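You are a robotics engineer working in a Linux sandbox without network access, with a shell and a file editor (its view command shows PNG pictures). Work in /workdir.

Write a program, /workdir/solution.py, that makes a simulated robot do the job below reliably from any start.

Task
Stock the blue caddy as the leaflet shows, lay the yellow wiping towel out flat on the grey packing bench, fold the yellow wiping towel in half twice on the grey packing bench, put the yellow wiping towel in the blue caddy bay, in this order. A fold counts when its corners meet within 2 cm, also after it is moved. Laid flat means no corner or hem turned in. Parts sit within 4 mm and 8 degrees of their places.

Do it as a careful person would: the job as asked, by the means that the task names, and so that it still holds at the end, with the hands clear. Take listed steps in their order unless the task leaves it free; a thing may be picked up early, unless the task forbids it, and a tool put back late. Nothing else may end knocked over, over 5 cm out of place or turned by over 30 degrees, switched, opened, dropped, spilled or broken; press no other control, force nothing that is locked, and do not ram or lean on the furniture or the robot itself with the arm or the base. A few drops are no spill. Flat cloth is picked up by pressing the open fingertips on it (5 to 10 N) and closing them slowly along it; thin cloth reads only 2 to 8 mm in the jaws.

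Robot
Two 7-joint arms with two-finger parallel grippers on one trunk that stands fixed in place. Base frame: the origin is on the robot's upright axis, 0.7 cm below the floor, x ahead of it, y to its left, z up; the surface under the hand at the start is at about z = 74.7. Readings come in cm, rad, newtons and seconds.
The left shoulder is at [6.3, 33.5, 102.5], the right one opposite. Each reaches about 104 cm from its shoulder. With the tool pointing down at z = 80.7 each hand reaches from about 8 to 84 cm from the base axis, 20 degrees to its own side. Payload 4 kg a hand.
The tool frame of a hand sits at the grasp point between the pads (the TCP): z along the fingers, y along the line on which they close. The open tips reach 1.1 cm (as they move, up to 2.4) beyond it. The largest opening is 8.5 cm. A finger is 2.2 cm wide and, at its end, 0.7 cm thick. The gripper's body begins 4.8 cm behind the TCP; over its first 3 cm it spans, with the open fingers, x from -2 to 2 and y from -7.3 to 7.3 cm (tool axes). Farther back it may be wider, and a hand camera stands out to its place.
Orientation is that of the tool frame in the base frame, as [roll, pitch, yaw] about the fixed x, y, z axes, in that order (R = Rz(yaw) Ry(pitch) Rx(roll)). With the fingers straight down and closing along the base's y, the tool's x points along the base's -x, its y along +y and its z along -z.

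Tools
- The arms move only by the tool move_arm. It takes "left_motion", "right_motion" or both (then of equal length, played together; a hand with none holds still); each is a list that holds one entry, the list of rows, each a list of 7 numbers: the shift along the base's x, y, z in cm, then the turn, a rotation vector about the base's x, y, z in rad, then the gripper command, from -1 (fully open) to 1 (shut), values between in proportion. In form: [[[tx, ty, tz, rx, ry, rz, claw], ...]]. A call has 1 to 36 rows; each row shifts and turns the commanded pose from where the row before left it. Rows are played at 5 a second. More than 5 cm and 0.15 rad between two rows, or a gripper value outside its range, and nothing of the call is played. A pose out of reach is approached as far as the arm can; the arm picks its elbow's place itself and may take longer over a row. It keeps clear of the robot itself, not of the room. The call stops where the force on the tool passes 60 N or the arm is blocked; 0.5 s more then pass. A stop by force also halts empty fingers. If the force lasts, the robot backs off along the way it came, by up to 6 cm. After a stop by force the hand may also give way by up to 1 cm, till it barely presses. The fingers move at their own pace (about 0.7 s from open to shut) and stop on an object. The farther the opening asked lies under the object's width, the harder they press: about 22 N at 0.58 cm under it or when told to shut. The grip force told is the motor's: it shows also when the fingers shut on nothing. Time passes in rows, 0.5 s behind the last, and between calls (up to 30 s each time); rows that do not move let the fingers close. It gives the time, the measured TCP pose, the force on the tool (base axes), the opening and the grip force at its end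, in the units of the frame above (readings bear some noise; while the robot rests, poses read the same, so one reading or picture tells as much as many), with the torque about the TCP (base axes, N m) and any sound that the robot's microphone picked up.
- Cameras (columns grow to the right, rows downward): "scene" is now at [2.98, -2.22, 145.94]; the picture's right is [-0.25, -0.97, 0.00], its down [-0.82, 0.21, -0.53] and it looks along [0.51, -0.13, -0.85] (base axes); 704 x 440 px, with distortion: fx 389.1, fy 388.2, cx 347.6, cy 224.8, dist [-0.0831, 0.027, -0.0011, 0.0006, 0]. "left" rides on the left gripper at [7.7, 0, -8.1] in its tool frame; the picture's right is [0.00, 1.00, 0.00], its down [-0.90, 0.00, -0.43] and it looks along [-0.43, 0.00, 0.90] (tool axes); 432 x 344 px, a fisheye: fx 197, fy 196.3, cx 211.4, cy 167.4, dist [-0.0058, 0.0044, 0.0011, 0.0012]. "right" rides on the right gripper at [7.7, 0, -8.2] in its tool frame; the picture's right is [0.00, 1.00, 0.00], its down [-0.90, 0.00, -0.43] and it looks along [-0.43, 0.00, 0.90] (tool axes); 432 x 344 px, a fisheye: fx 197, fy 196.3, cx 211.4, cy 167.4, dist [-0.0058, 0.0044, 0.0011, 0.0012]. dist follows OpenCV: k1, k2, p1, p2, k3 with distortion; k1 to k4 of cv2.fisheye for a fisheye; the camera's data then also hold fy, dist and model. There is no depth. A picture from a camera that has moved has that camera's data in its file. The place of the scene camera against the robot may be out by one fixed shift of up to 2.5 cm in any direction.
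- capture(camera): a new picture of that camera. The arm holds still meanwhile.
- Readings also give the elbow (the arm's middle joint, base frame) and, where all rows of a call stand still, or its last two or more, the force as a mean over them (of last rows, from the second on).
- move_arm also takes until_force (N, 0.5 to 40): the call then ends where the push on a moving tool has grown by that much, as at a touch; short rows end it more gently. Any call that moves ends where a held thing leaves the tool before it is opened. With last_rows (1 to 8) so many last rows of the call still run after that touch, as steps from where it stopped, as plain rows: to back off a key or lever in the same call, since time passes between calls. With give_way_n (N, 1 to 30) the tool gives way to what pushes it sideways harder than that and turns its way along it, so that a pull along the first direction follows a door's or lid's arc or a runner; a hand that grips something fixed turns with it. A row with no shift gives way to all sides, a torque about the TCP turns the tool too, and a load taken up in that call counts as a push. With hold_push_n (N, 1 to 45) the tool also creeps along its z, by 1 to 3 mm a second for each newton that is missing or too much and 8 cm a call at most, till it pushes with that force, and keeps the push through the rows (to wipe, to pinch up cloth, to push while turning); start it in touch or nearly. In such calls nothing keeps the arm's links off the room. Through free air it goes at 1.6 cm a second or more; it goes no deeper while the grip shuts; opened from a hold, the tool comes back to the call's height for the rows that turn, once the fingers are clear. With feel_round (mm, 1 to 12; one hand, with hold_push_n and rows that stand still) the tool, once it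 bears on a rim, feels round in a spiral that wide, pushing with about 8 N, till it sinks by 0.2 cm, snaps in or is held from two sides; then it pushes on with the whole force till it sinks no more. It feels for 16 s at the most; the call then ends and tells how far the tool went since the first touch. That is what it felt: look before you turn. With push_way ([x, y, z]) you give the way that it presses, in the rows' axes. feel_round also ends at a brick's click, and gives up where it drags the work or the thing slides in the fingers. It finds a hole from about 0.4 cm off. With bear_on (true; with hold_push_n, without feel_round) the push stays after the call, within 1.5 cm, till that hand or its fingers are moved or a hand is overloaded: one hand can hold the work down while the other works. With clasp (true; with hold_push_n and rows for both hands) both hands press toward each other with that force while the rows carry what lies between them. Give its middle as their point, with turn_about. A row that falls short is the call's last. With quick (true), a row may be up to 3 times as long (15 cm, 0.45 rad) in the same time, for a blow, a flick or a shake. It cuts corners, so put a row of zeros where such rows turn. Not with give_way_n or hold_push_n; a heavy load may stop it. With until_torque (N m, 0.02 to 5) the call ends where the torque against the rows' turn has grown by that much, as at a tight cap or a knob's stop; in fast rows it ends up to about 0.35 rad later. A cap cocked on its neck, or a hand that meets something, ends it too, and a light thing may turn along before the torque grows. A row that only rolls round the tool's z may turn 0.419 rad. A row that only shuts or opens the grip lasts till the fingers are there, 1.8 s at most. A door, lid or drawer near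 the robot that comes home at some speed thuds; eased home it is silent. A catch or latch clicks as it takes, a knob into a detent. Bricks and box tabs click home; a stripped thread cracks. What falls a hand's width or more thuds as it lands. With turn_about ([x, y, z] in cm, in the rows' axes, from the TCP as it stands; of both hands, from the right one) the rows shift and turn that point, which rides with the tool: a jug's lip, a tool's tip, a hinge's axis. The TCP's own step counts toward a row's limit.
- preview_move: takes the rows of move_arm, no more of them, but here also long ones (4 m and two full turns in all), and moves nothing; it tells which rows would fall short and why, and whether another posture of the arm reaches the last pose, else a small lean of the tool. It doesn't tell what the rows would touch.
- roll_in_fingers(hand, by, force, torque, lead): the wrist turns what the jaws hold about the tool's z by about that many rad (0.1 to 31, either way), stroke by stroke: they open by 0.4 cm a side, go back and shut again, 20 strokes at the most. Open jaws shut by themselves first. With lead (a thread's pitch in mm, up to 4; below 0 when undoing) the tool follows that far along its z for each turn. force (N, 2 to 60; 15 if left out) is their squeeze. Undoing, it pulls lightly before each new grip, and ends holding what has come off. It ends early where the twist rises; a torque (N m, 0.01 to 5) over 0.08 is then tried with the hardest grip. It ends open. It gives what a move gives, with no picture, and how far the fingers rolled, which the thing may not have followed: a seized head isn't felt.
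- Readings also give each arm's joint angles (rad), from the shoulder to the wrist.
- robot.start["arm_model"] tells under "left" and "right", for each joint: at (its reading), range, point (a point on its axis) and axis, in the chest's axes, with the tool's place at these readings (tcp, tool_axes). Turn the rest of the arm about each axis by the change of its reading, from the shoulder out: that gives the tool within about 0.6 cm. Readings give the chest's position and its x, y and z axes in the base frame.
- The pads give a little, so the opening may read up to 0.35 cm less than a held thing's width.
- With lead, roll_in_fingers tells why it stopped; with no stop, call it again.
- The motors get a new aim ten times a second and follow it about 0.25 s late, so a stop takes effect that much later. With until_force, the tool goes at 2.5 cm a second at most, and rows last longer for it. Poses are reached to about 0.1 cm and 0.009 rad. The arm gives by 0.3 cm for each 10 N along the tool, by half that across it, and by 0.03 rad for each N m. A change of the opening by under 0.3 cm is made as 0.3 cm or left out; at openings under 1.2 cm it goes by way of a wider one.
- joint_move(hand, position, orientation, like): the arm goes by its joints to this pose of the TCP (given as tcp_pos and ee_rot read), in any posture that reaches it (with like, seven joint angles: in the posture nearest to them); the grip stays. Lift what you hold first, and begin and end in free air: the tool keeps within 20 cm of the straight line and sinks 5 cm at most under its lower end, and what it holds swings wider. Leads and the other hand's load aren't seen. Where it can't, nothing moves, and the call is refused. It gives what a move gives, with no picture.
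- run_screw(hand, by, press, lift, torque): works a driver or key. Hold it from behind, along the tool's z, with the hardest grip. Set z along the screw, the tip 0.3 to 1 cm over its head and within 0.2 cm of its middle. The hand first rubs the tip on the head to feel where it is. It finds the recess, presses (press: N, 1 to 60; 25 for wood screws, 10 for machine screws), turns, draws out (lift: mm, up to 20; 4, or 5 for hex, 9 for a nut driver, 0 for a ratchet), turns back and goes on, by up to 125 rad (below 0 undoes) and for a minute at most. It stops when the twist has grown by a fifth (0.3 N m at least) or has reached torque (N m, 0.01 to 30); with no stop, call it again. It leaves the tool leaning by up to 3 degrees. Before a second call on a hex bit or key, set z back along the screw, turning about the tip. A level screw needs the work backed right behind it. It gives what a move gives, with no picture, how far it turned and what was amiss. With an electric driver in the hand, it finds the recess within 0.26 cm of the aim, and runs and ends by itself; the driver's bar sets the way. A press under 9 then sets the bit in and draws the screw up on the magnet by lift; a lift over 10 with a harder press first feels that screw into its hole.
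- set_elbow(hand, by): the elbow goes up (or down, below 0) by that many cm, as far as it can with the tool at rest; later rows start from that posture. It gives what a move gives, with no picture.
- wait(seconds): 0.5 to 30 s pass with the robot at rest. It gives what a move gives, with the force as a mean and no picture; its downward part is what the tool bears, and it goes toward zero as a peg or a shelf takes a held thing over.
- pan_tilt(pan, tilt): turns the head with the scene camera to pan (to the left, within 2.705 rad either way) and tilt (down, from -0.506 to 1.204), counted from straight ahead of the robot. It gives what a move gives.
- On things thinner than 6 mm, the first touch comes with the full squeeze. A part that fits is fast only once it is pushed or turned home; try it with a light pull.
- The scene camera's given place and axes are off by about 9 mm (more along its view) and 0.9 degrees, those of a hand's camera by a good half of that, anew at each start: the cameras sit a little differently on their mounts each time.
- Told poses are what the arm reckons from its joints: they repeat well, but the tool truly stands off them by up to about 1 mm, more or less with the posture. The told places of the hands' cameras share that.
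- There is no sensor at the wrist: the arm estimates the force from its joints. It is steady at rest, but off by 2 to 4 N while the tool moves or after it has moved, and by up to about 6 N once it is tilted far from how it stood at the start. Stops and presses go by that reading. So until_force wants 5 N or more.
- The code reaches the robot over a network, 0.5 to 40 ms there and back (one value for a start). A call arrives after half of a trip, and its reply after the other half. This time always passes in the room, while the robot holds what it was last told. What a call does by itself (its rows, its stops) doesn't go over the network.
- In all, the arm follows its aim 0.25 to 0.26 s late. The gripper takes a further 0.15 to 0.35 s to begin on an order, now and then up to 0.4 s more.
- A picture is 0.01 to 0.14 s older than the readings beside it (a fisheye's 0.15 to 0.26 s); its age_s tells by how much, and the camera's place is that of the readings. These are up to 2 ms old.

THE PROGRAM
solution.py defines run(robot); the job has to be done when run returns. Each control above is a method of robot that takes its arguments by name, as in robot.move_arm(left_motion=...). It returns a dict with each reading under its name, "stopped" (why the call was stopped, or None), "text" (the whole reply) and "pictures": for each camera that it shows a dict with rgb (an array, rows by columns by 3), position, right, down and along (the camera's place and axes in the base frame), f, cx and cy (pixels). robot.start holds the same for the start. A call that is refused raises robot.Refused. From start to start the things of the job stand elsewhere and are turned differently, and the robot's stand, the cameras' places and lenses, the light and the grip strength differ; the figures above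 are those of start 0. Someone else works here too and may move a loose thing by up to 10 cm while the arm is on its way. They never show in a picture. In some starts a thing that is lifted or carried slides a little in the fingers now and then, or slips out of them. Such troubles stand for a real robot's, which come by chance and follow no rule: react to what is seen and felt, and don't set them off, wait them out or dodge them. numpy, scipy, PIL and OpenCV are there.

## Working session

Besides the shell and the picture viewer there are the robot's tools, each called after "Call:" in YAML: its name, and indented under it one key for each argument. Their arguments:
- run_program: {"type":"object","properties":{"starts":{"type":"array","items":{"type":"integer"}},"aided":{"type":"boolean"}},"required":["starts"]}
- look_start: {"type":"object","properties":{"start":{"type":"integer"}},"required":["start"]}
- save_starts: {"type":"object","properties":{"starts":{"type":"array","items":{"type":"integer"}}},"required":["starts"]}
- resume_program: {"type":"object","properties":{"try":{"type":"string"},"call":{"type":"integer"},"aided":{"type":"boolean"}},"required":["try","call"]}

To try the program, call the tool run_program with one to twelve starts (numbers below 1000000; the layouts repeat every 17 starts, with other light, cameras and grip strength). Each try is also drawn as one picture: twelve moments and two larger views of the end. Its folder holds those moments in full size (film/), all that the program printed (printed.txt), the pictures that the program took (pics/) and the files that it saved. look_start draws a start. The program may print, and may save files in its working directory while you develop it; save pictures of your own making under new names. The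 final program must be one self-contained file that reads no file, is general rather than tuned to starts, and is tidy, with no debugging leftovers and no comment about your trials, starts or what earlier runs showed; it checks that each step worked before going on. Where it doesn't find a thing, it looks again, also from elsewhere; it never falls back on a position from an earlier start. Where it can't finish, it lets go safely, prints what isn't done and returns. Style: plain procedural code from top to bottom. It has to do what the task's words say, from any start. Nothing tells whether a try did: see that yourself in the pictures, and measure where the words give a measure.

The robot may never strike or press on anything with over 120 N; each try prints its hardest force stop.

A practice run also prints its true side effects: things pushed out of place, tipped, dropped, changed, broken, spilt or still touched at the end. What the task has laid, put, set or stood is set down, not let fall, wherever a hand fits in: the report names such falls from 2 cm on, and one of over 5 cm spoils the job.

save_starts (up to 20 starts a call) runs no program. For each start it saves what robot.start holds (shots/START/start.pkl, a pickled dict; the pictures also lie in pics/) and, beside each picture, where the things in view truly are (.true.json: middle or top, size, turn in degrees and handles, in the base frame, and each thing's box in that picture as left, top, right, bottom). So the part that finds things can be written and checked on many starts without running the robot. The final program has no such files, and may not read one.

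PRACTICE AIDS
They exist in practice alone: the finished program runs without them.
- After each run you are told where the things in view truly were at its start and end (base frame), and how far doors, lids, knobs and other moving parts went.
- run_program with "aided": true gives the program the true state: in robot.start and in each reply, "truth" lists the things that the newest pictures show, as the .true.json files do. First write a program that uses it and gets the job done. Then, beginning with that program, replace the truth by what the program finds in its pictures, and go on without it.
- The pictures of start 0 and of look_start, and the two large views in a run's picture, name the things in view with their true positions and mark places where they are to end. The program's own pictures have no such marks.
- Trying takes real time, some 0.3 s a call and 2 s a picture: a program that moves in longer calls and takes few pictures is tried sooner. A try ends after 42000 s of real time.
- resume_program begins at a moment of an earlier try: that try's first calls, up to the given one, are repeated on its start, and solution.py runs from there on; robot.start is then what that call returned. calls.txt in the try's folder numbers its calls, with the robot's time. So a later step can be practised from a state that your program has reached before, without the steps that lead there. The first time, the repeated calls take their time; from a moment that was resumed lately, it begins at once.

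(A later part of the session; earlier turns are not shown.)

```bash
cd /workdir && ls && wc -l src/* && cat mk.sh
```

```text
build.py
dev
mk.sh
pics
runs
shots
solution.py
src
start0
t.py
t2.py
tab.py
v
  147 src/p1_head.py
  288 src/p2_arm.py
  186 src/p3_cam.py
  250 src/p4_room.py
  228 src/p5_items.py
  269 src/p6_stock.py
  101 src/p7_towel.py
  208 src/p8a_handle.py
  145 src/p8b_lay.py
   72 src/p8c_fold.py
   12 src/p9_run.py
 1906 total
#!/bin/bash
# ./mk.sh [dev script]  : dev build with harness;  ./mk.sh final : the final program
cd /workdir
if [ "$1" = final ]; then cat src/p*.py > solution.py; else python3 - "$1" <<'P'
import glob,sys
s=''.join(open(f).read() for f in sorted(glob.glob('src/p*.py')))+(open(sys.argv[1]).read() if sys.argv[1] else '')
s+=open('dev/harness.py').read().replace("exec(open('/workdir/dev/traces.py').read())",open('dev/traces.py').read())
open('solution.py','w').write(s)
P
fi
python3 -c "import ast;ast.parse(open('/workdir/solution.py').read())"
```

```bash
cd /workdir && cat src/p1_head.py src/p2_arm.py src/p3_cam.py
```

```text
"""Stock the call-out caddy, then lay out, fold and stow the yellow towel.

Lengths are in cm, angles in rad unless a name says degrees.  All planning is
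done in the bench frame, which is measured anew at every start: its origin is
on the bench top under the caddy's middle, x runs from the bay to the holes,
y to the left and z up.
"""
import contextlib
import itertools

import cv2
import numpy as np
from scipy.spatial.transform import Rotation

HANDS = ("left", "right")
UP = np.array([0.0, 0.0, 1.0])
WIDEST = 8.5
NOMINAL_BENCH_HEIGHT = 74.2

# The caddy in its own axes: half size, heights, and where the insert begins.
CADDY_HALF = (16.5, 11.1)
CADDY_FLOOR, INSERT_TOP, CADDY_RIM, INSERT_FRONT, BAY_MIDDLE = 0.5, 3.13, 3.6, 5.17, -5.6
STAND_HALF, STAND_TOP = (15.5, 7.2), 1.9

# The leaflet's steps in order: each part and its hole (x, y, radius seen from above).
HOLES = {
    "hydrometer": (13.15, 2.19, 1.08),
    "water bottle": (13.15, 7.55, 2.47),
    "grease tub": (13.15, -7.9, 2.3),
    "soda bottle": (13.15, -2.7, 2.1),
    "minus adapter": (7.56, 2.6, 1.58),
    "plus adapter": (7.56, 7.6, 1.14),
    "fuse tube": (7.56, -7.9, 1.39),
    "brush": (7.56, -2.7, 1.6),
}

# All parts are round: (height, radius, colour of the face that ends there), from the foot up.
PROFILES = {
    "hydrometer": [(0, 0.98, "white"), (4.6, 0.98, "white"), (5.8, 0.97, "green"), (7.0, 0.97, "yellow"),
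                   (8.2, 0.98, "red"), (10.1, 1.0, "white"), (10.1, 1.12, "red"), (11.9, 1.81, "red"),
                   (13.75, 1.39, "red"), (14.4, 0, "red")],
    "water bottle": [(0, 2.38, "white"), (10.25, 2.42, "white"), (11.8, 1.16, "white"), (13.42, 1.17, "blue"),
                     (13.42, 0, "blue")],
    "grease tub": [(0, 2.06, "green"), (5.33, 2.21, "green"), (5.33, 0, "green")],
    "soda bottle": [(0, 1.92, "yellow"), (8.1, 1.97, "yellow"), (9.83, 1.13, "yellow"), (11.4, 1.16, "black"),
                    (11.4, 0, "black")],
    "minus adapter": [(0, 1.0, "black"), (2.97, 1.06, "black"), (2.97, 0.88, "black"), (4.75, 0.8, "brass"),
                      (4.75, 0, "brass")],
    "plus adapter": [(0, 1.0, "red"), (2.97, 1.07, "red"), (2.97, 0.88, "red"), (4.77, 0.81, "brass"),
                     (4.77, 0, "brass")],
    "fuse tube": [(0, 1.16, "orange"), (6.64, 1.31, "orange"), (6.64, 0, "orange")],
    "brush": [(0, 1.44, "steel"), (4.0, 1.48, "steel"), (4.0, 1.38, "steel"), (8.0, 1.32, "steel"),
              (8.6, 1.02, "steel"), (8.6, 0, "steel")],
}

# Colours as the shares of red and green (each with its spread) and a range of
# brightness, where the room's grey has the brightness 1.
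COLOURS = {
    "red": (0.59, 0.09, 0.22, 0.04, 0.25, 3.0),
    "orange": (0.56, 0.055, 0.305, 0.022, 0.3, 3.0),
    "brass": (0.495, 0.045, 0.37, 0.02, 0.3, 3.0),
    "yellow": (0.475, 0.05, 0.4, 0.025, 0.4, 3.0),
    "towel": (0.52, 0.085, 0.385, 0.035, 0.12, 3.0),
    "green": (0.27, 0.06, 0.47, 0.06, 0.2, 3.0),
    "blue": (0.19, 0.055, 0.3, 0.04, 0.3, 3.0),
    "wood": (0.42, 0.035, 0.338, 0.02, 0.4, 3.0),
    "black": (0.34, 0.08, 0.333, 0.05, 0.0, 0.4),
    "white": (0.333, 0.035, 0.333, 0.025, 0.7, 3.0),
    "steel": (0.337, 0.07, 0.333, 0.03, 0.35, 3.0),
    "insert": (0.33, 0.03, 0.333, 0.02, 0.3, 0.8),
}

# What has been measured so far; filled in by run().
S = {}


class Trouble(Exception):
    """A step did not work out."""


class Slip(Trouble):
    """The fingers lost what they held."""


class NoWay(Trouble):
    """No way was found to do a step, so it was not begun."""


# ---------------------------------------------------------------- geometry

def vec(*values):
    return np.array(values, float)


def length(v):
    return np.sqrt(np.sum(np.square(v), -1))


def unit(v):
    v = np.asarray(v)
    return v / (length(v)[..., None] + 1e-9)


def turn(rotation_vector):
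    return cv2.Rodrigues(np.asarray(rotation_vector, float))[0]


def turn_of(matrix):
    return Rotation.from_matrix(matrix).as_rotvec()


def yawed(angle):
    return turn(UP * angle)


def wrapped(angle):
    return (angle + np.pi) % (2 * np.pi) - np.pi


def heading(v):
    return np.arctan2(v[1], v[0])


def tool_down(yaw_degrees, lean_degrees=0.0):
    """Tool orientation with level jaws.  At yaw 0 the camera is on the -x side;
    a positive lean tips the wrist toward the camera's side."""
    lean = turn([0.0, -np.radians(lean_degrees), 0.0])
    return yawed(np.radians(yaw_degrees)) @ lean @ np.diag([-1.0, 1.0, -1.0])


def circle(count):
    angles = np.arange(count) * 2 * np.pi / count
    return np.c_[np.cos(angles), np.sin(angles)]


def grid(*axes):
    return np.stack(np.meshgrid(*axes, indexing="ij"), -1).astype(float)


def to_base(p):
    return S["origin"] + p @ S["axes"].T


def to_bench(p):
    return (np.asarray(p, float) - S["origin"]) @ S["axes"]


# -------------------------------------------------------------------- arms

FINGER_BLOCKS = 9
ARM_RADIUS, AMPLE_ROOM = 6.5, 3.0
TALLEST, CLEAR_HEIGHT = 15.0, 21.0
SWIVELS = (0.0, 0.4, -0.4, 0.8, -0.8, 1.2, -1.2)
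CHEST_FRONT, WRIST_LENGTH, WRIST_REACH, PAD = 11.0, 31.0, 71.0, 1.1

# The hand as balls (x, y, z in tool axes, radius), for keeping the arms apart.
HAND_BALLS = np.array([(0, 2.3, -0.5, 1.8), (0, -2.3, -0.5, 1.8), (0, 4, -5, 2.4), (0, -4, -5, 2.4), (0, 4, -8.5, 2.8),
                       (0, -4, -8.5, 2.8), (0, 0, -8, 3), (0, 0, -13, 4.2), (0, 0, -19, 4.4), (0, 0, -25, 5),
                       (8.4, 0, -10, 2.8), (6, 2.5, -16, 3.3), (6, -2.5, -16, 3.3), (-4.4, 0, -11, 2.3)])


def prism(half_width, outline, middle=0.0):
    """Corners of a block with the given (y, z) outline, in tool axes."""
    return np.array([(middle + s * half_width, y, z) for s in (-1, 1) for y, z in outline])


def oblong(half_width, low, high):
    return [(-half_width, low), (half_width, low), (half_width, high), (-half_width, high)]


def tip_reach(width):
    """How far the fingertips reach beyond the TCP at an opening."""
    return np.sqrt(5.715 ** 2 - (width / 2 - 0.6) ** 2) - 3.3


def hand_blocks(width):
    """The hand as convex blocks; the first FINGER_BLOCKS show in its own camera."""
    w, tip = width / 2, tip_reach(width)
    knuckle = (6.3 + 0.28 * w - 0.025 * w * w, -6.6 - 0.72 * w)
    blocks = []
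    for s in (-1, 1):
        for half_width, outline in (
                (1.1, [(w, tip), (w + 0.75, tip), (w + 1.3, tip - 1.2), (w + 1.3, tip - 4.5), (w, tip - 4.5)]),
                (1.4, [(w + 0.3, tip - 4.1), (w + 3.1, tip - 4.7), (w + 3.2, tip - 5.8), (w + 0.3, tip - 5.6)]),
                (1.5, [(w + 1.9, tip - 5.2), (w + 3.2, tip - 4.9), knuckle, (3.6, -9.0)]),
                (2.0, [(w + 0.1, tip - 4.4), (w + 1.4, tip - 4.6), (2.2, -8.2), (0.5, -7.8)])):
            blocks.append(prism(half_width, [(s * y, z) for y, z in outline]))
    blocks.append(prism(1.9, [(-2.2, -5.2), (2.2, -5.2), (4.2, -8.6), (3.8, -11.0), (-3.8, -11.0), (-4.2, -8.6)]))
    blocks.append(prism(1.7, oblong(1.6, -12.0, -8.2), 8.4))
    blocks.append(prism(1.8, oblong(1.2, -13.2, -10.8), 5.3))
    blocks.append(prism(1.3, oblong(1.8, -12.8, -8.8), -4.4))
    blocks.append(prism(2.5, oblong(4.8, -18.0, -14.2), 6.0))
    for radius, low, high in ((3.9, -16.0, -10.6), (4.2, -26.0, -16.0), (6.0, -36.0, -26.0)):
        blocks.append(np.array([(radius * x, radius * y, z) for z in (low, high) for x, y in circle(10)]))
    return blocks


def hand_cloud(width):
    """Points all over the hand, in tool axes."""
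    key = round(2 * width)
    if key not in S["clouds"]:
        blocks = hand_blocks(key / 2)
        t = np.linspace(0, 1, 7)[:, None, None, None]
        points = np.vstack(blocks + [(t * b[:, None] + (1 - t) * b[None]).reshape(-1, 3) for b in blocks])
        cell = np.select([points[:, 2] > -2.5, points[:, 2] > -14], [0.7, 1.3], 2.6)[:, None]
        kept = np.unique(np.c_[np.floor(points / cell), cell], axis=0, return_index=True)[1]
        S["clouds"][key] = points[kept]
    return S["clouds"][key]


def pose(hand):
    reading = S["reading"]
    R = Rotation.from_euler("xyz", reading[hand + "_ee_rot"]).as_matrix()
    return to_bench(reading[hand + "_tcp_pos"]), S["axes"].T @ R


def opening(hand):
    return S["reading"][hand + "_grip_width"]


def joint_angles(hand):
    return np.array(S["reading"][hand + "_joint angles"], float)


def shoulder(hand):
    return arm_frames(hand, joint_angles(hand))[2][1]


def tip_pose(hand, point, R):
    """The tool pose with the shut fingertips' lowest edge at a point, tipped toward the shoulder if it is too far."""
    root = shoulder(hand)
    about = unit(np.cross(UP, root - point))
    for angle in np.arange(0, 1.5, 0.04):
        tilted = turn(about * angle) @ R
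        p = point - tip_reach(0.0) * tilted[:, 2] + PAD * abs(tilted[2, 0]) * UP
        if length(p - WRIST_LENGTH * tilted[:, 2] - root) < WRIST_REACH:
            break
    return p, tilted


def arm_frames(hand, q):
    """The TCP's pose and the joints' places and axes at the joint angles q."""
    model = S["arms"][hand]
    R, t, joints, axes = S["axes"].T, to_bench(S["reading"]["chest position"]), [], []
    for point, axis, angle in zip(model["point"], model["axis"], q - model["at"]):
        joints.append(R @ point + t)
        axes.append(R @ axis)
        step = turn(axis * angle)
        R, t = R @ step, t + R @ (point - step @ point)
    return R @ model["tcp"] + t, R @ model["tool_axes"].T, np.array(joints), np.array(axes)


def solve_arm(hand, q, p, R, free=(0, 1, 2, 3, 4, 5, 6)):
    """Joint angles near q for a pose, or None."""
    q, free = np.array(q, float), list(free)
    for _ in range(25):
        at, axes_now, joints, axes = arm_frames(hand, q)
        error = np.r_[(p - at) / 40, cv2.Rodrigues(R @ axes_now.T)[0][:, 0]]
        if length(error) < 0.002:
            return q
        slopes = np.vstack([np.cross(axes, at - joints).T / 40, axes.T])[:, free]
        step = slopes.T @ np.linalg.solve(slopes @ slopes.T + 0.002 * np.eye(6), error)
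        q[free] += step / max(1, np.abs(step).max() / 0.5)
    return None


def posture(hand, p, R, swivel):
    """Elbow-up joint angles for a pose, with the third joint at swivel, or None."""
    model = S["arms"][hand]
    wrist = to_base(p - WRIST_LENGTH * R[:, 2]) - model["point"][1]
    q = vec(heading(wrist) * np.sign(model["axis"][0, 2]), 0.5, 0, 1.5, 0, 1.1, 0)
    _, axes_now, _, axes = arm_frames(hand, q)
    q[6] = heading(R[:, 0] @ axes_now) * np.sign(axes[6] @ axes_now[:, 2])
    for angle in (0.0, swivel):
        q[2] = angle
        q = solve_arm(hand, q, p, R, (0, 1, 3, 4, 5, 6))
        if q is None:
            return None
    return wrapped(q)


def arm_ease(hand, q):
    """The arm's room in cm: from the wall, the bench, the chest and (scaled) from its joints' ends."""
    if q is None:
        return -np.inf
    joints = arm_frames(hand, q)[2]
    low, high = S["arms"][hand]["range"].T
    return min(S["wall"] - joints[3:5, 1].max() - ARM_RADIUS, joints[3:5, 2].min() - TALLEST - ARM_RADIUS,
               to_base(joints[5])[0] - CHEST_FRONT - ARM_RADIUS,
               25 * np.minimum(q - low, high - q).min() - 1, 15 * (q[3] - 0.4), 20 * (abs(q[5]) - 0.15))


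def arm_balls(hand, q):
    """Hand and forearm as balls (x, y, z, radius)."""
    p, R, joints, _ = arm_frames(hand, q)
    return np.r_[np.c_[p + HAND_BALLS[:, :3] @ R.T, HAND_BALLS[:, 3]],
                 np.c_[np.linspace(joints[3], joints[5], 7), [ARM_RADIUS] * 7]]


def other_arm(hand):
    other = HANDS[hand == "left"]
    return arm_balls(other, joint_angles(other))


def ball_room(first, second):
    """The least gap between two sets of balls, or between two series of such sets."""
    first, second = np.asarray(first)[..., :, None, :], np.asarray(second)[..., None, :, :]
    return np.min(length(first[..., :3] - second[..., :3]) - first[..., 3] - second[..., 3])


def between(start, end, step=4.0, turn_step=0.13):
    """Evenly spaced poses on the straight way from one pose to another."""
    shift, rotation = end[0] - start[0], turn_of(end[1] @ start[1].T)
    count = int(max(length(shift) / step, length(rotation) / turn_step)) + 1
    return [(start[0] + shift * k / count, turn(rotation * k / count) @ start[1]) for k in range(1, count + 1)]


def path_ease(hand, q, poses, balls=None):
    """The least room that the arm has, also from some balls, on straight ways through the poses, beginning at q."""
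    least = arm_ease(hand, q)
    for start, end in zip(poses, poses[1:]):
        for p, R in between(start, end, 6.0, 0.25):
            if least < 0:
                return least
            q = solve_arm(hand, q, p, R)
            least = min(least, arm_ease(hand, q))
            if balls is not None and q is not None:
                least = min(least, ball_room(arm_balls(hand, q), balls))
    return least


def best_posture(hand, poses):
    """Joint angles at the first pose from which the arm can go through all, and its room."""
    best = None, -np.inf
    for swivel in SWIVELS:
        q = posture(hand, *poses[0][:2], swivel)
        best = max(best, (q, path_ease(hand, q, poses)), key=lambda option: option[1])
        if best[1] > AMPLE_ROOM + 1:
            break
    return best


def command(name, **arguments):
    robot = S["robot"]
    try:
        S["reading"] = getattr(robot, name)(**arguments)
    except robot.Refused as refusal:
        raise NoWay(f"{name} was refused: {refusal}") from None
    return S["reading"]["stopped"]


def glide(paths, step=4.0, rest=0, **options):
    """Move hands on straight lines through waypoints (position, orientation[, opening]).

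    With until_force, returns whether the move ended at a touch.
    """
    at, rows = {hand: pose(hand) for hand in paths}, {hand: [] for hand in paths}
    for waypoints in zip(*paths.values()):
        count = max(len(between(at[hand], goal, step)) for hand, goal in zip(paths, waypoints))
        shares = np.r_[0.3, 0.7, np.ones(count - 2), 0.7, 0.3] if count > 2 else np.ones(count)
        for hand, goal in zip(paths, waypoints):
            S["jaws"][hand] = goal[2] if len(goal) > 2 else S["jaws"][hand]
            change = np.ravel([goal[0] - at[hand][0], turn_of(goal[1] @ at[hand][1].T)] @ S["axes"].T) / count
            rows[hand] += [np.r_[share * change, 1 - 2 * S["jaws"][hand] / WIDEST].tolist() for share in shares]
            at[hand] = goal
    for hand in paths:
        rows[hand] += [[0.0] * 6 + rows[hand][-1][6:]] * rest
    for first in range(0, len(rows[hand]), 36):
        stopped = command("move_arm", **{h + "_motion": [rows[h][first:first + 36]] for h in paths}, **options)
        if stopped and "as much as was asked" in stopped:
            return True
        if stopped:
            raise (Slip if "left the tool" in stopped else Trouble)(f"a move was stopped: {stopped}")
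        if "out of reach" in S["reading"]["text"]:
            raise Trouble("a pose was out of reach")
    if any(length(pose(hand)[0] - at[hand][0]) > 1.5 for hand in paths):
        raise Trouble("a hand fell short")
    return False


def shift_hand(hand, by, step=4.0, **options):
    p, R = pose(hand)
    return glide({hand: [(p + by, R)]}, step, **options)


def set_jaws(hands, *widths):
    glide({hand: [(*pose(hand), width) for width in widths] for hand in hands}, rest=1)


def hand_room(poses, width=WIDEST):
    """The least distance between the hand and its surroundings over some poses."""
    return min(room_distance(p + hand_cloud(width) @ R.T).min() for p, R in poses)


def swing_room(hand, start, end):
    """The least room that hand and arm have on an even move of all joints."""
    way = np.linspace(start, end, int(np.abs(end - start).max() / 0.12) + 3)[1:-1]
    return min(hand_room([arm_frames(hand, q)[:2] for q in way], opening(hand)),
               min(S["wall"] - ARM_RADIUS - arm_frames(hand, q)[2][3, 1] for q in way))


def swing(hand, q, p, R):
    angles = Rotation.from_matrix(S["axes"] @ R).as_euler("xyz")
    stopped = command("joint_move", hand=hand, position=to_base(p).tolist(), orientation=angles.tolist(),
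                      like=q.tolist())
    if stopped:
        raise Trouble(f"a move was stopped: {stopped}")


def travel(hand, poses):
    """Take an empty hand through free air to the first pose, in a posture that suits all of them."""
    here, goal = pose(hand), poses[0][:2]
    q, ease = best_posture(hand, poses)
    if ease < 0:
        raise Trouble(f"the {hand} hand cannot reach {np.round(goal[0])}")
    needed = min(hand_room([here, goal], opening(hand)) - 0.3, 1.5)
    if (path_ease(hand, joint_angles(hand), [here] + poses) >= min(ease, AMPLE_ROOM) - 0.5
            and path_ease(hand, joint_angles(hand), [here, goal], other_arm(hand)) > 0
            and hand_room(between(here, goal), opening(hand)) > needed):
        glide({hand: [goal]}, rest=1)
        return
    if swing_room(hand, joint_angles(hand), q) >= min(needed, ease):
        with contextlib.suppress(NoWay):
            swing(hand, q, *goal)
            return
    detour = tip_pose(hand, vec(-4, 0 if hand == "left" else -35, 30), tool_down(150))
    swing(hand, best_posture(hand, [detour])[0], *detour)
    swing(hand, q, *goal)


def rise(hand, height=CLEAR_HEIGHT):
    if pose(hand)[0][2] < height - 0.5:
        shift_hand(hand, UP * (height - pose(hand)[0][2]))


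# ----------------------------------------------------------------- cameras

def make_view(camera, picture):
    """A picture with its colours scaled to the grey of the room, and its lens."""
    rgb = picture["rgb"].astype(np.float32) + 4.0
    view = {key: picture[key] for key in ("f", "fy", "cx", "cy")}
    view.update(camera=camera, dist=[float(k) for k in picture["dist"]],
                told_position=np.array(picture["position"], float),
                told_axes=np.array([picture[key] for key in ("right", "down", "along")], float))
    view["clear"] = unobstructed(view, rgb.shape[:2])
    pixels = cv2.blur(rgb, (5, 5))[view["clear"] > 0][::7]
    grey = np.ones(3)
    for limit in (0.25, 0.15):
        scaled = pixels / grey
        plain = pixels[np.ptp(scaled, axis=1) < limit * scaled.max(1)]
        if len(plain) > 50:
            grey = np.median(plain[plain[:, 1] >= np.percentile(plain[:, 1], 40)], 0)
    view["rgb"] = rgb / grey.astype(np.float32)
    return view


def look(camera):
    return make_view(camera, S["robot"].capture(camera=camera)["pictures"][camera])


def camera_pose(view):
    """Place and axes (rows) in the bench frame, corrected for the camera's mount."""
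    mount = S["mount"][view["camera"]]
    position = view["told_position"] + mount[:3] @ view["told_axes"]
    return to_bench(position), turn(mount[3:]) @ view["told_axes"] @ S["axes"]


def project(view, points):
    position, axes = camera_pose(view)
    points = np.asarray(points)
    kind = np.float32 if points.dtype == np.float32 else float
    c = (points - position.astype(kind)) @ axes.T.astype(kind)
    x, y, z = c[..., 0], c[..., 1], c[..., 2]
    k = view["dist"]
    if view["camera"] == "scene":
        z = np.maximum(z, 1.0)
        x, y = x / z, y / z
        r2 = x * x + y * y
        scale = 1 + r2 * (k[0] + r2 * (k[1] + r2 * k[4]))
        x, y = (x * scale + 2 * k[2] * x * y + k[3] * (r2 + 2 * x * x),
                y * scale + 2 * k[3] * x * y + k[2] * (r2 + 2 * y * y))
    else:
        r = np.sqrt(x * x + y * y) + 1e-6
        t = np.arctan2(r, z)
        t2 = t * t
        scale = t * (1 + t2 * (k[0] + t2 * (k[1] + t2 * (k[2] + t2 * k[3])))) / r
        x, y = x * scale, y * scale
    return np.stack([view["cx"] + view["f"] * x, view["cy"] + view["fy"] * y], -1)


def sample(image, pixels):
    """Bilinear values of an image at an array of pixel positions; 0 outside it."""
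    flat = pixels.reshape(-1, 2).astype(np.float32)
    padded = np.zeros((len(flat) // 1024 * 1024 + 1024, 2), np.float32)
    padded[:len(flat)] = np.clip(flat, -9, 9999)
    values = cv2.remap(image, padded.reshape(-1, 1024, 2), None, cv2.INTER_LINEAR)
    values = values.reshape((-1,) + image.shape[2:])[:len(flat)]
    return values.reshape(pixels.shape[:-1] + image.shape[2:])


def unobstructed(view, shape):
    """1 where the picture shows neither the lens's rim nor one of the hands or arms."""
    clear = np.zeros(shape, np.uint8)
    clear[3:-3, 3:-3] = 1
    if view["camera"] != "scene":
        rows, columns = np.indices(shape)
        clear[np.hypot(columns - view["cx"], rows - view["cy"]) > 207] = 0
    position, axes = camera_pose(view)
    for hand in HANDS:
        p, R = pose(hand)
        blocks = hand_blocks(opening(hand))
        for block in blocks[:FINGER_BLOCKS] if hand == view["camera"] else blocks:
            corners = p + block @ R.T
            if np.min(unit(corners - position) @ axes[2]) > -0.3:
                pixels = project(view, (corners[:, None] + corners[None]).reshape(-1, 3) / 2)
                cv2.fillConvexPoly(clear, cv2.convexHull(np.clip(pixels, -3000, 3000).astype(np.int32)), 0)
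        joints = arm_frames(hand, joint_angles(hand))[2]
        for middle in np.linspace(joints[:-1], joints[1:], 8).reshape(-1, 3) if view["camera"] == "scene" else ():
            if unit(middle - position) @ axes[2] > 0.4:
                outline = middle + ARM_RADIUS * circle(12) @ np.linalg.svd([middle - position])[2][1:]
                cv2.fillConvexPoly(clear, np.clip(project(view, outline), -3000, 3000).astype(np.int32), 0)
    return cv2.erode(clear, np.ones((7, 7), np.uint8)).astype(np.float32)


def in_sight(view, pixels):
    return sample(view["clear"], pixels) > 0.9


def project_edges(view, points, tangents):
    """Pixels of points on edges, and the unit normals of the edges in the picture."""
    pixels = project(view, points)
    along = unit(project(view, points + 0.05 * tangents) - pixels)
    return pixels, np.stack([along[..., 1], -along[..., 0]], -1)


def edge_offsets(view, pixels, normals, reach):
    """How far along each normal the nearest strong edge lies, and its strength."""
    steps = np.arange(-reach - 1.5, reach + 1.6, 0.5)
    line = pixels[:, None] + steps[:, None] * normals[:, None]
    side = normals[:, None, ::-1] * [1, -1]
    profile = np.sqrt(sum(sample(view["rgb"], line + k * side) for k in (-1, 0, 1)) / 3)
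    slope = length(profile[:, 4:] - profile[:, :-4])
    steps = steps[2:-2]
    peak = (slope[:, 1:-1] >= slope[:, :-2]) & (slope[:, 1:-1] > slope[:, 2:])
    merit = peak * np.sqrt(slope[:, 1:-1]) * np.exp(-0.5 * (steps[1:-1] / reach) ** 2)
    rows, best = np.arange(len(pixels)), merit.argmax(1) + 1
    before, at, after = slope[rows, best - 1], slope[rows, best], slope[rows, best + 1]
    shift = np.clip((before - after) / (2 * (before - 2 * at + after) - 1e-9), -0.5, 0.5)
    return steps[best] + 0.5 * shift, at * peak[rows, best - 1]


def fit_edges(views, edges, spread, reaches):
    """Fit parameters, starting from zero, so that a model's edges lie on the pictures'.

    edges(parameters, view) gives pixels, normals and which of them can be seen;
    spread is how far each parameter is expected to be from zero.  Returns the
    parameters, their standard errors and the share of edge points that matched.
    """
    spread = np.asarray(spread, float)
    x = np.zeros(len(spread))
    for reach in reaches:
        slopes, offsets, strengths = [], [], []
        for view in views:
            pixels, normals, seen = edges(x * spread, view)
            seen = seen & in_sight(view, pixels)
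            moved = [edges((x + 0.01 * e) * spread, view)[0] for e in np.eye(len(x))]
            slopes.append(np.sum((np.array(moved) - pixels) * normals, -1).T[seen] / 0.01)
            offset, strength = edge_offsets(view, pixels[seen], normals[seen], reach)
            offsets.append(offset)
            strengths.append(np.clip(strength / 0.08, 0, 1) ** 2)
        slope, offset, strength = np.vstack(slopes), np.hstack(offsets), np.hstack(strengths)
        step = np.zeros(len(x))
        for scale in reach * vec(1.0, 0.6, 0.4, 0.25, 0.2):
            weight = strength / (1 + ((offset - slope @ step) / scale) ** 2) ** 2
            information = slope.T @ (weight[:, None] * slope) + np.eye(len(x))
            step = np.linalg.solve(information, slope.T @ (weight * offset) - x)
        x += step
    matched = np.sum((np.abs(offset - slope @ step) < 0.7) & (strength > 0.1)) / (len(offset) + 5)
    return x * spread, np.sqrt(np.diag(np.linalg.inv(information))) * spread, matched


def colour_map(view, colour):
    """How well each pixel has a colour, from 0 to 1."""
    if colour not in view:
        red, red_spread, green, green_spread, darkest, brightest = COLOURS[colour]
        rgb = cv2.GaussianBlur(view["rgb"], (0, 0), 0.9)
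        share, bright = rgb / rgb.sum(-1, keepdims=True), rgb.max(-1)
        off = ((share[..., 0] - red) / red_spread) ** 2 + ((share[..., 1] - green) / green_spread) ** 2
        off += ((bright - np.clip(bright, darkest, brightest)) / 0.08) ** 2
        view[colour] = 1 / (1 + (off / 2) ** 3)
    return view[colour]


def edge_map(view):
    """Per pixel, the direction of the edge there (as a doubled angle), long where it is distinct."""
    if "edges" not in view:
        smooth = cv2.GaussianBlur(np.sqrt(view["rgb"]), (0, 0), 0.9)
        dy, dx = np.gradient(smooth, axis=(0, 1))
        tensor = np.stack([dx * dx - dy * dy, 2 * dx * dy, dx * dx + dy * dy], -1).sum(2)
        tensor = cv2.GaussianBlur(tensor, (0, 0), 0.9)
        floor = 4 * np.median(tensor[..., 2][view["clear"] > 0]) + 1e-4
        view["edges"] = (tensor[..., :2] / (tensor[..., 2:] + floor)).astype(np.float32)
    return view["edges"]


def edge_strength(view, pixels, normals):
    """How clearly an edge with the given normal runs through each pixel, from -1 to 1."""
    edge, nx, ny = sample(edge_map(view), pixels), normals[..., 0], normals[..., 1]
    return edge[..., 0] * (nx * nx - ny * ny) + edge[..., 1] * 2 * nx * ny


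def colour_at(views, points, colour):
    """How well the views agree that points have a colour, and how many of them see each."""
    total = count = 0
    for view in views:
        pixels = project(view, points.astype(np.float32))
        seen = in_sight(view, pixels)
        total, count = total + seen * sample(colour_map(view, colour), pixels), count + seen
    return (total / np.maximum(count, 1)).astype(np.float32), count
```

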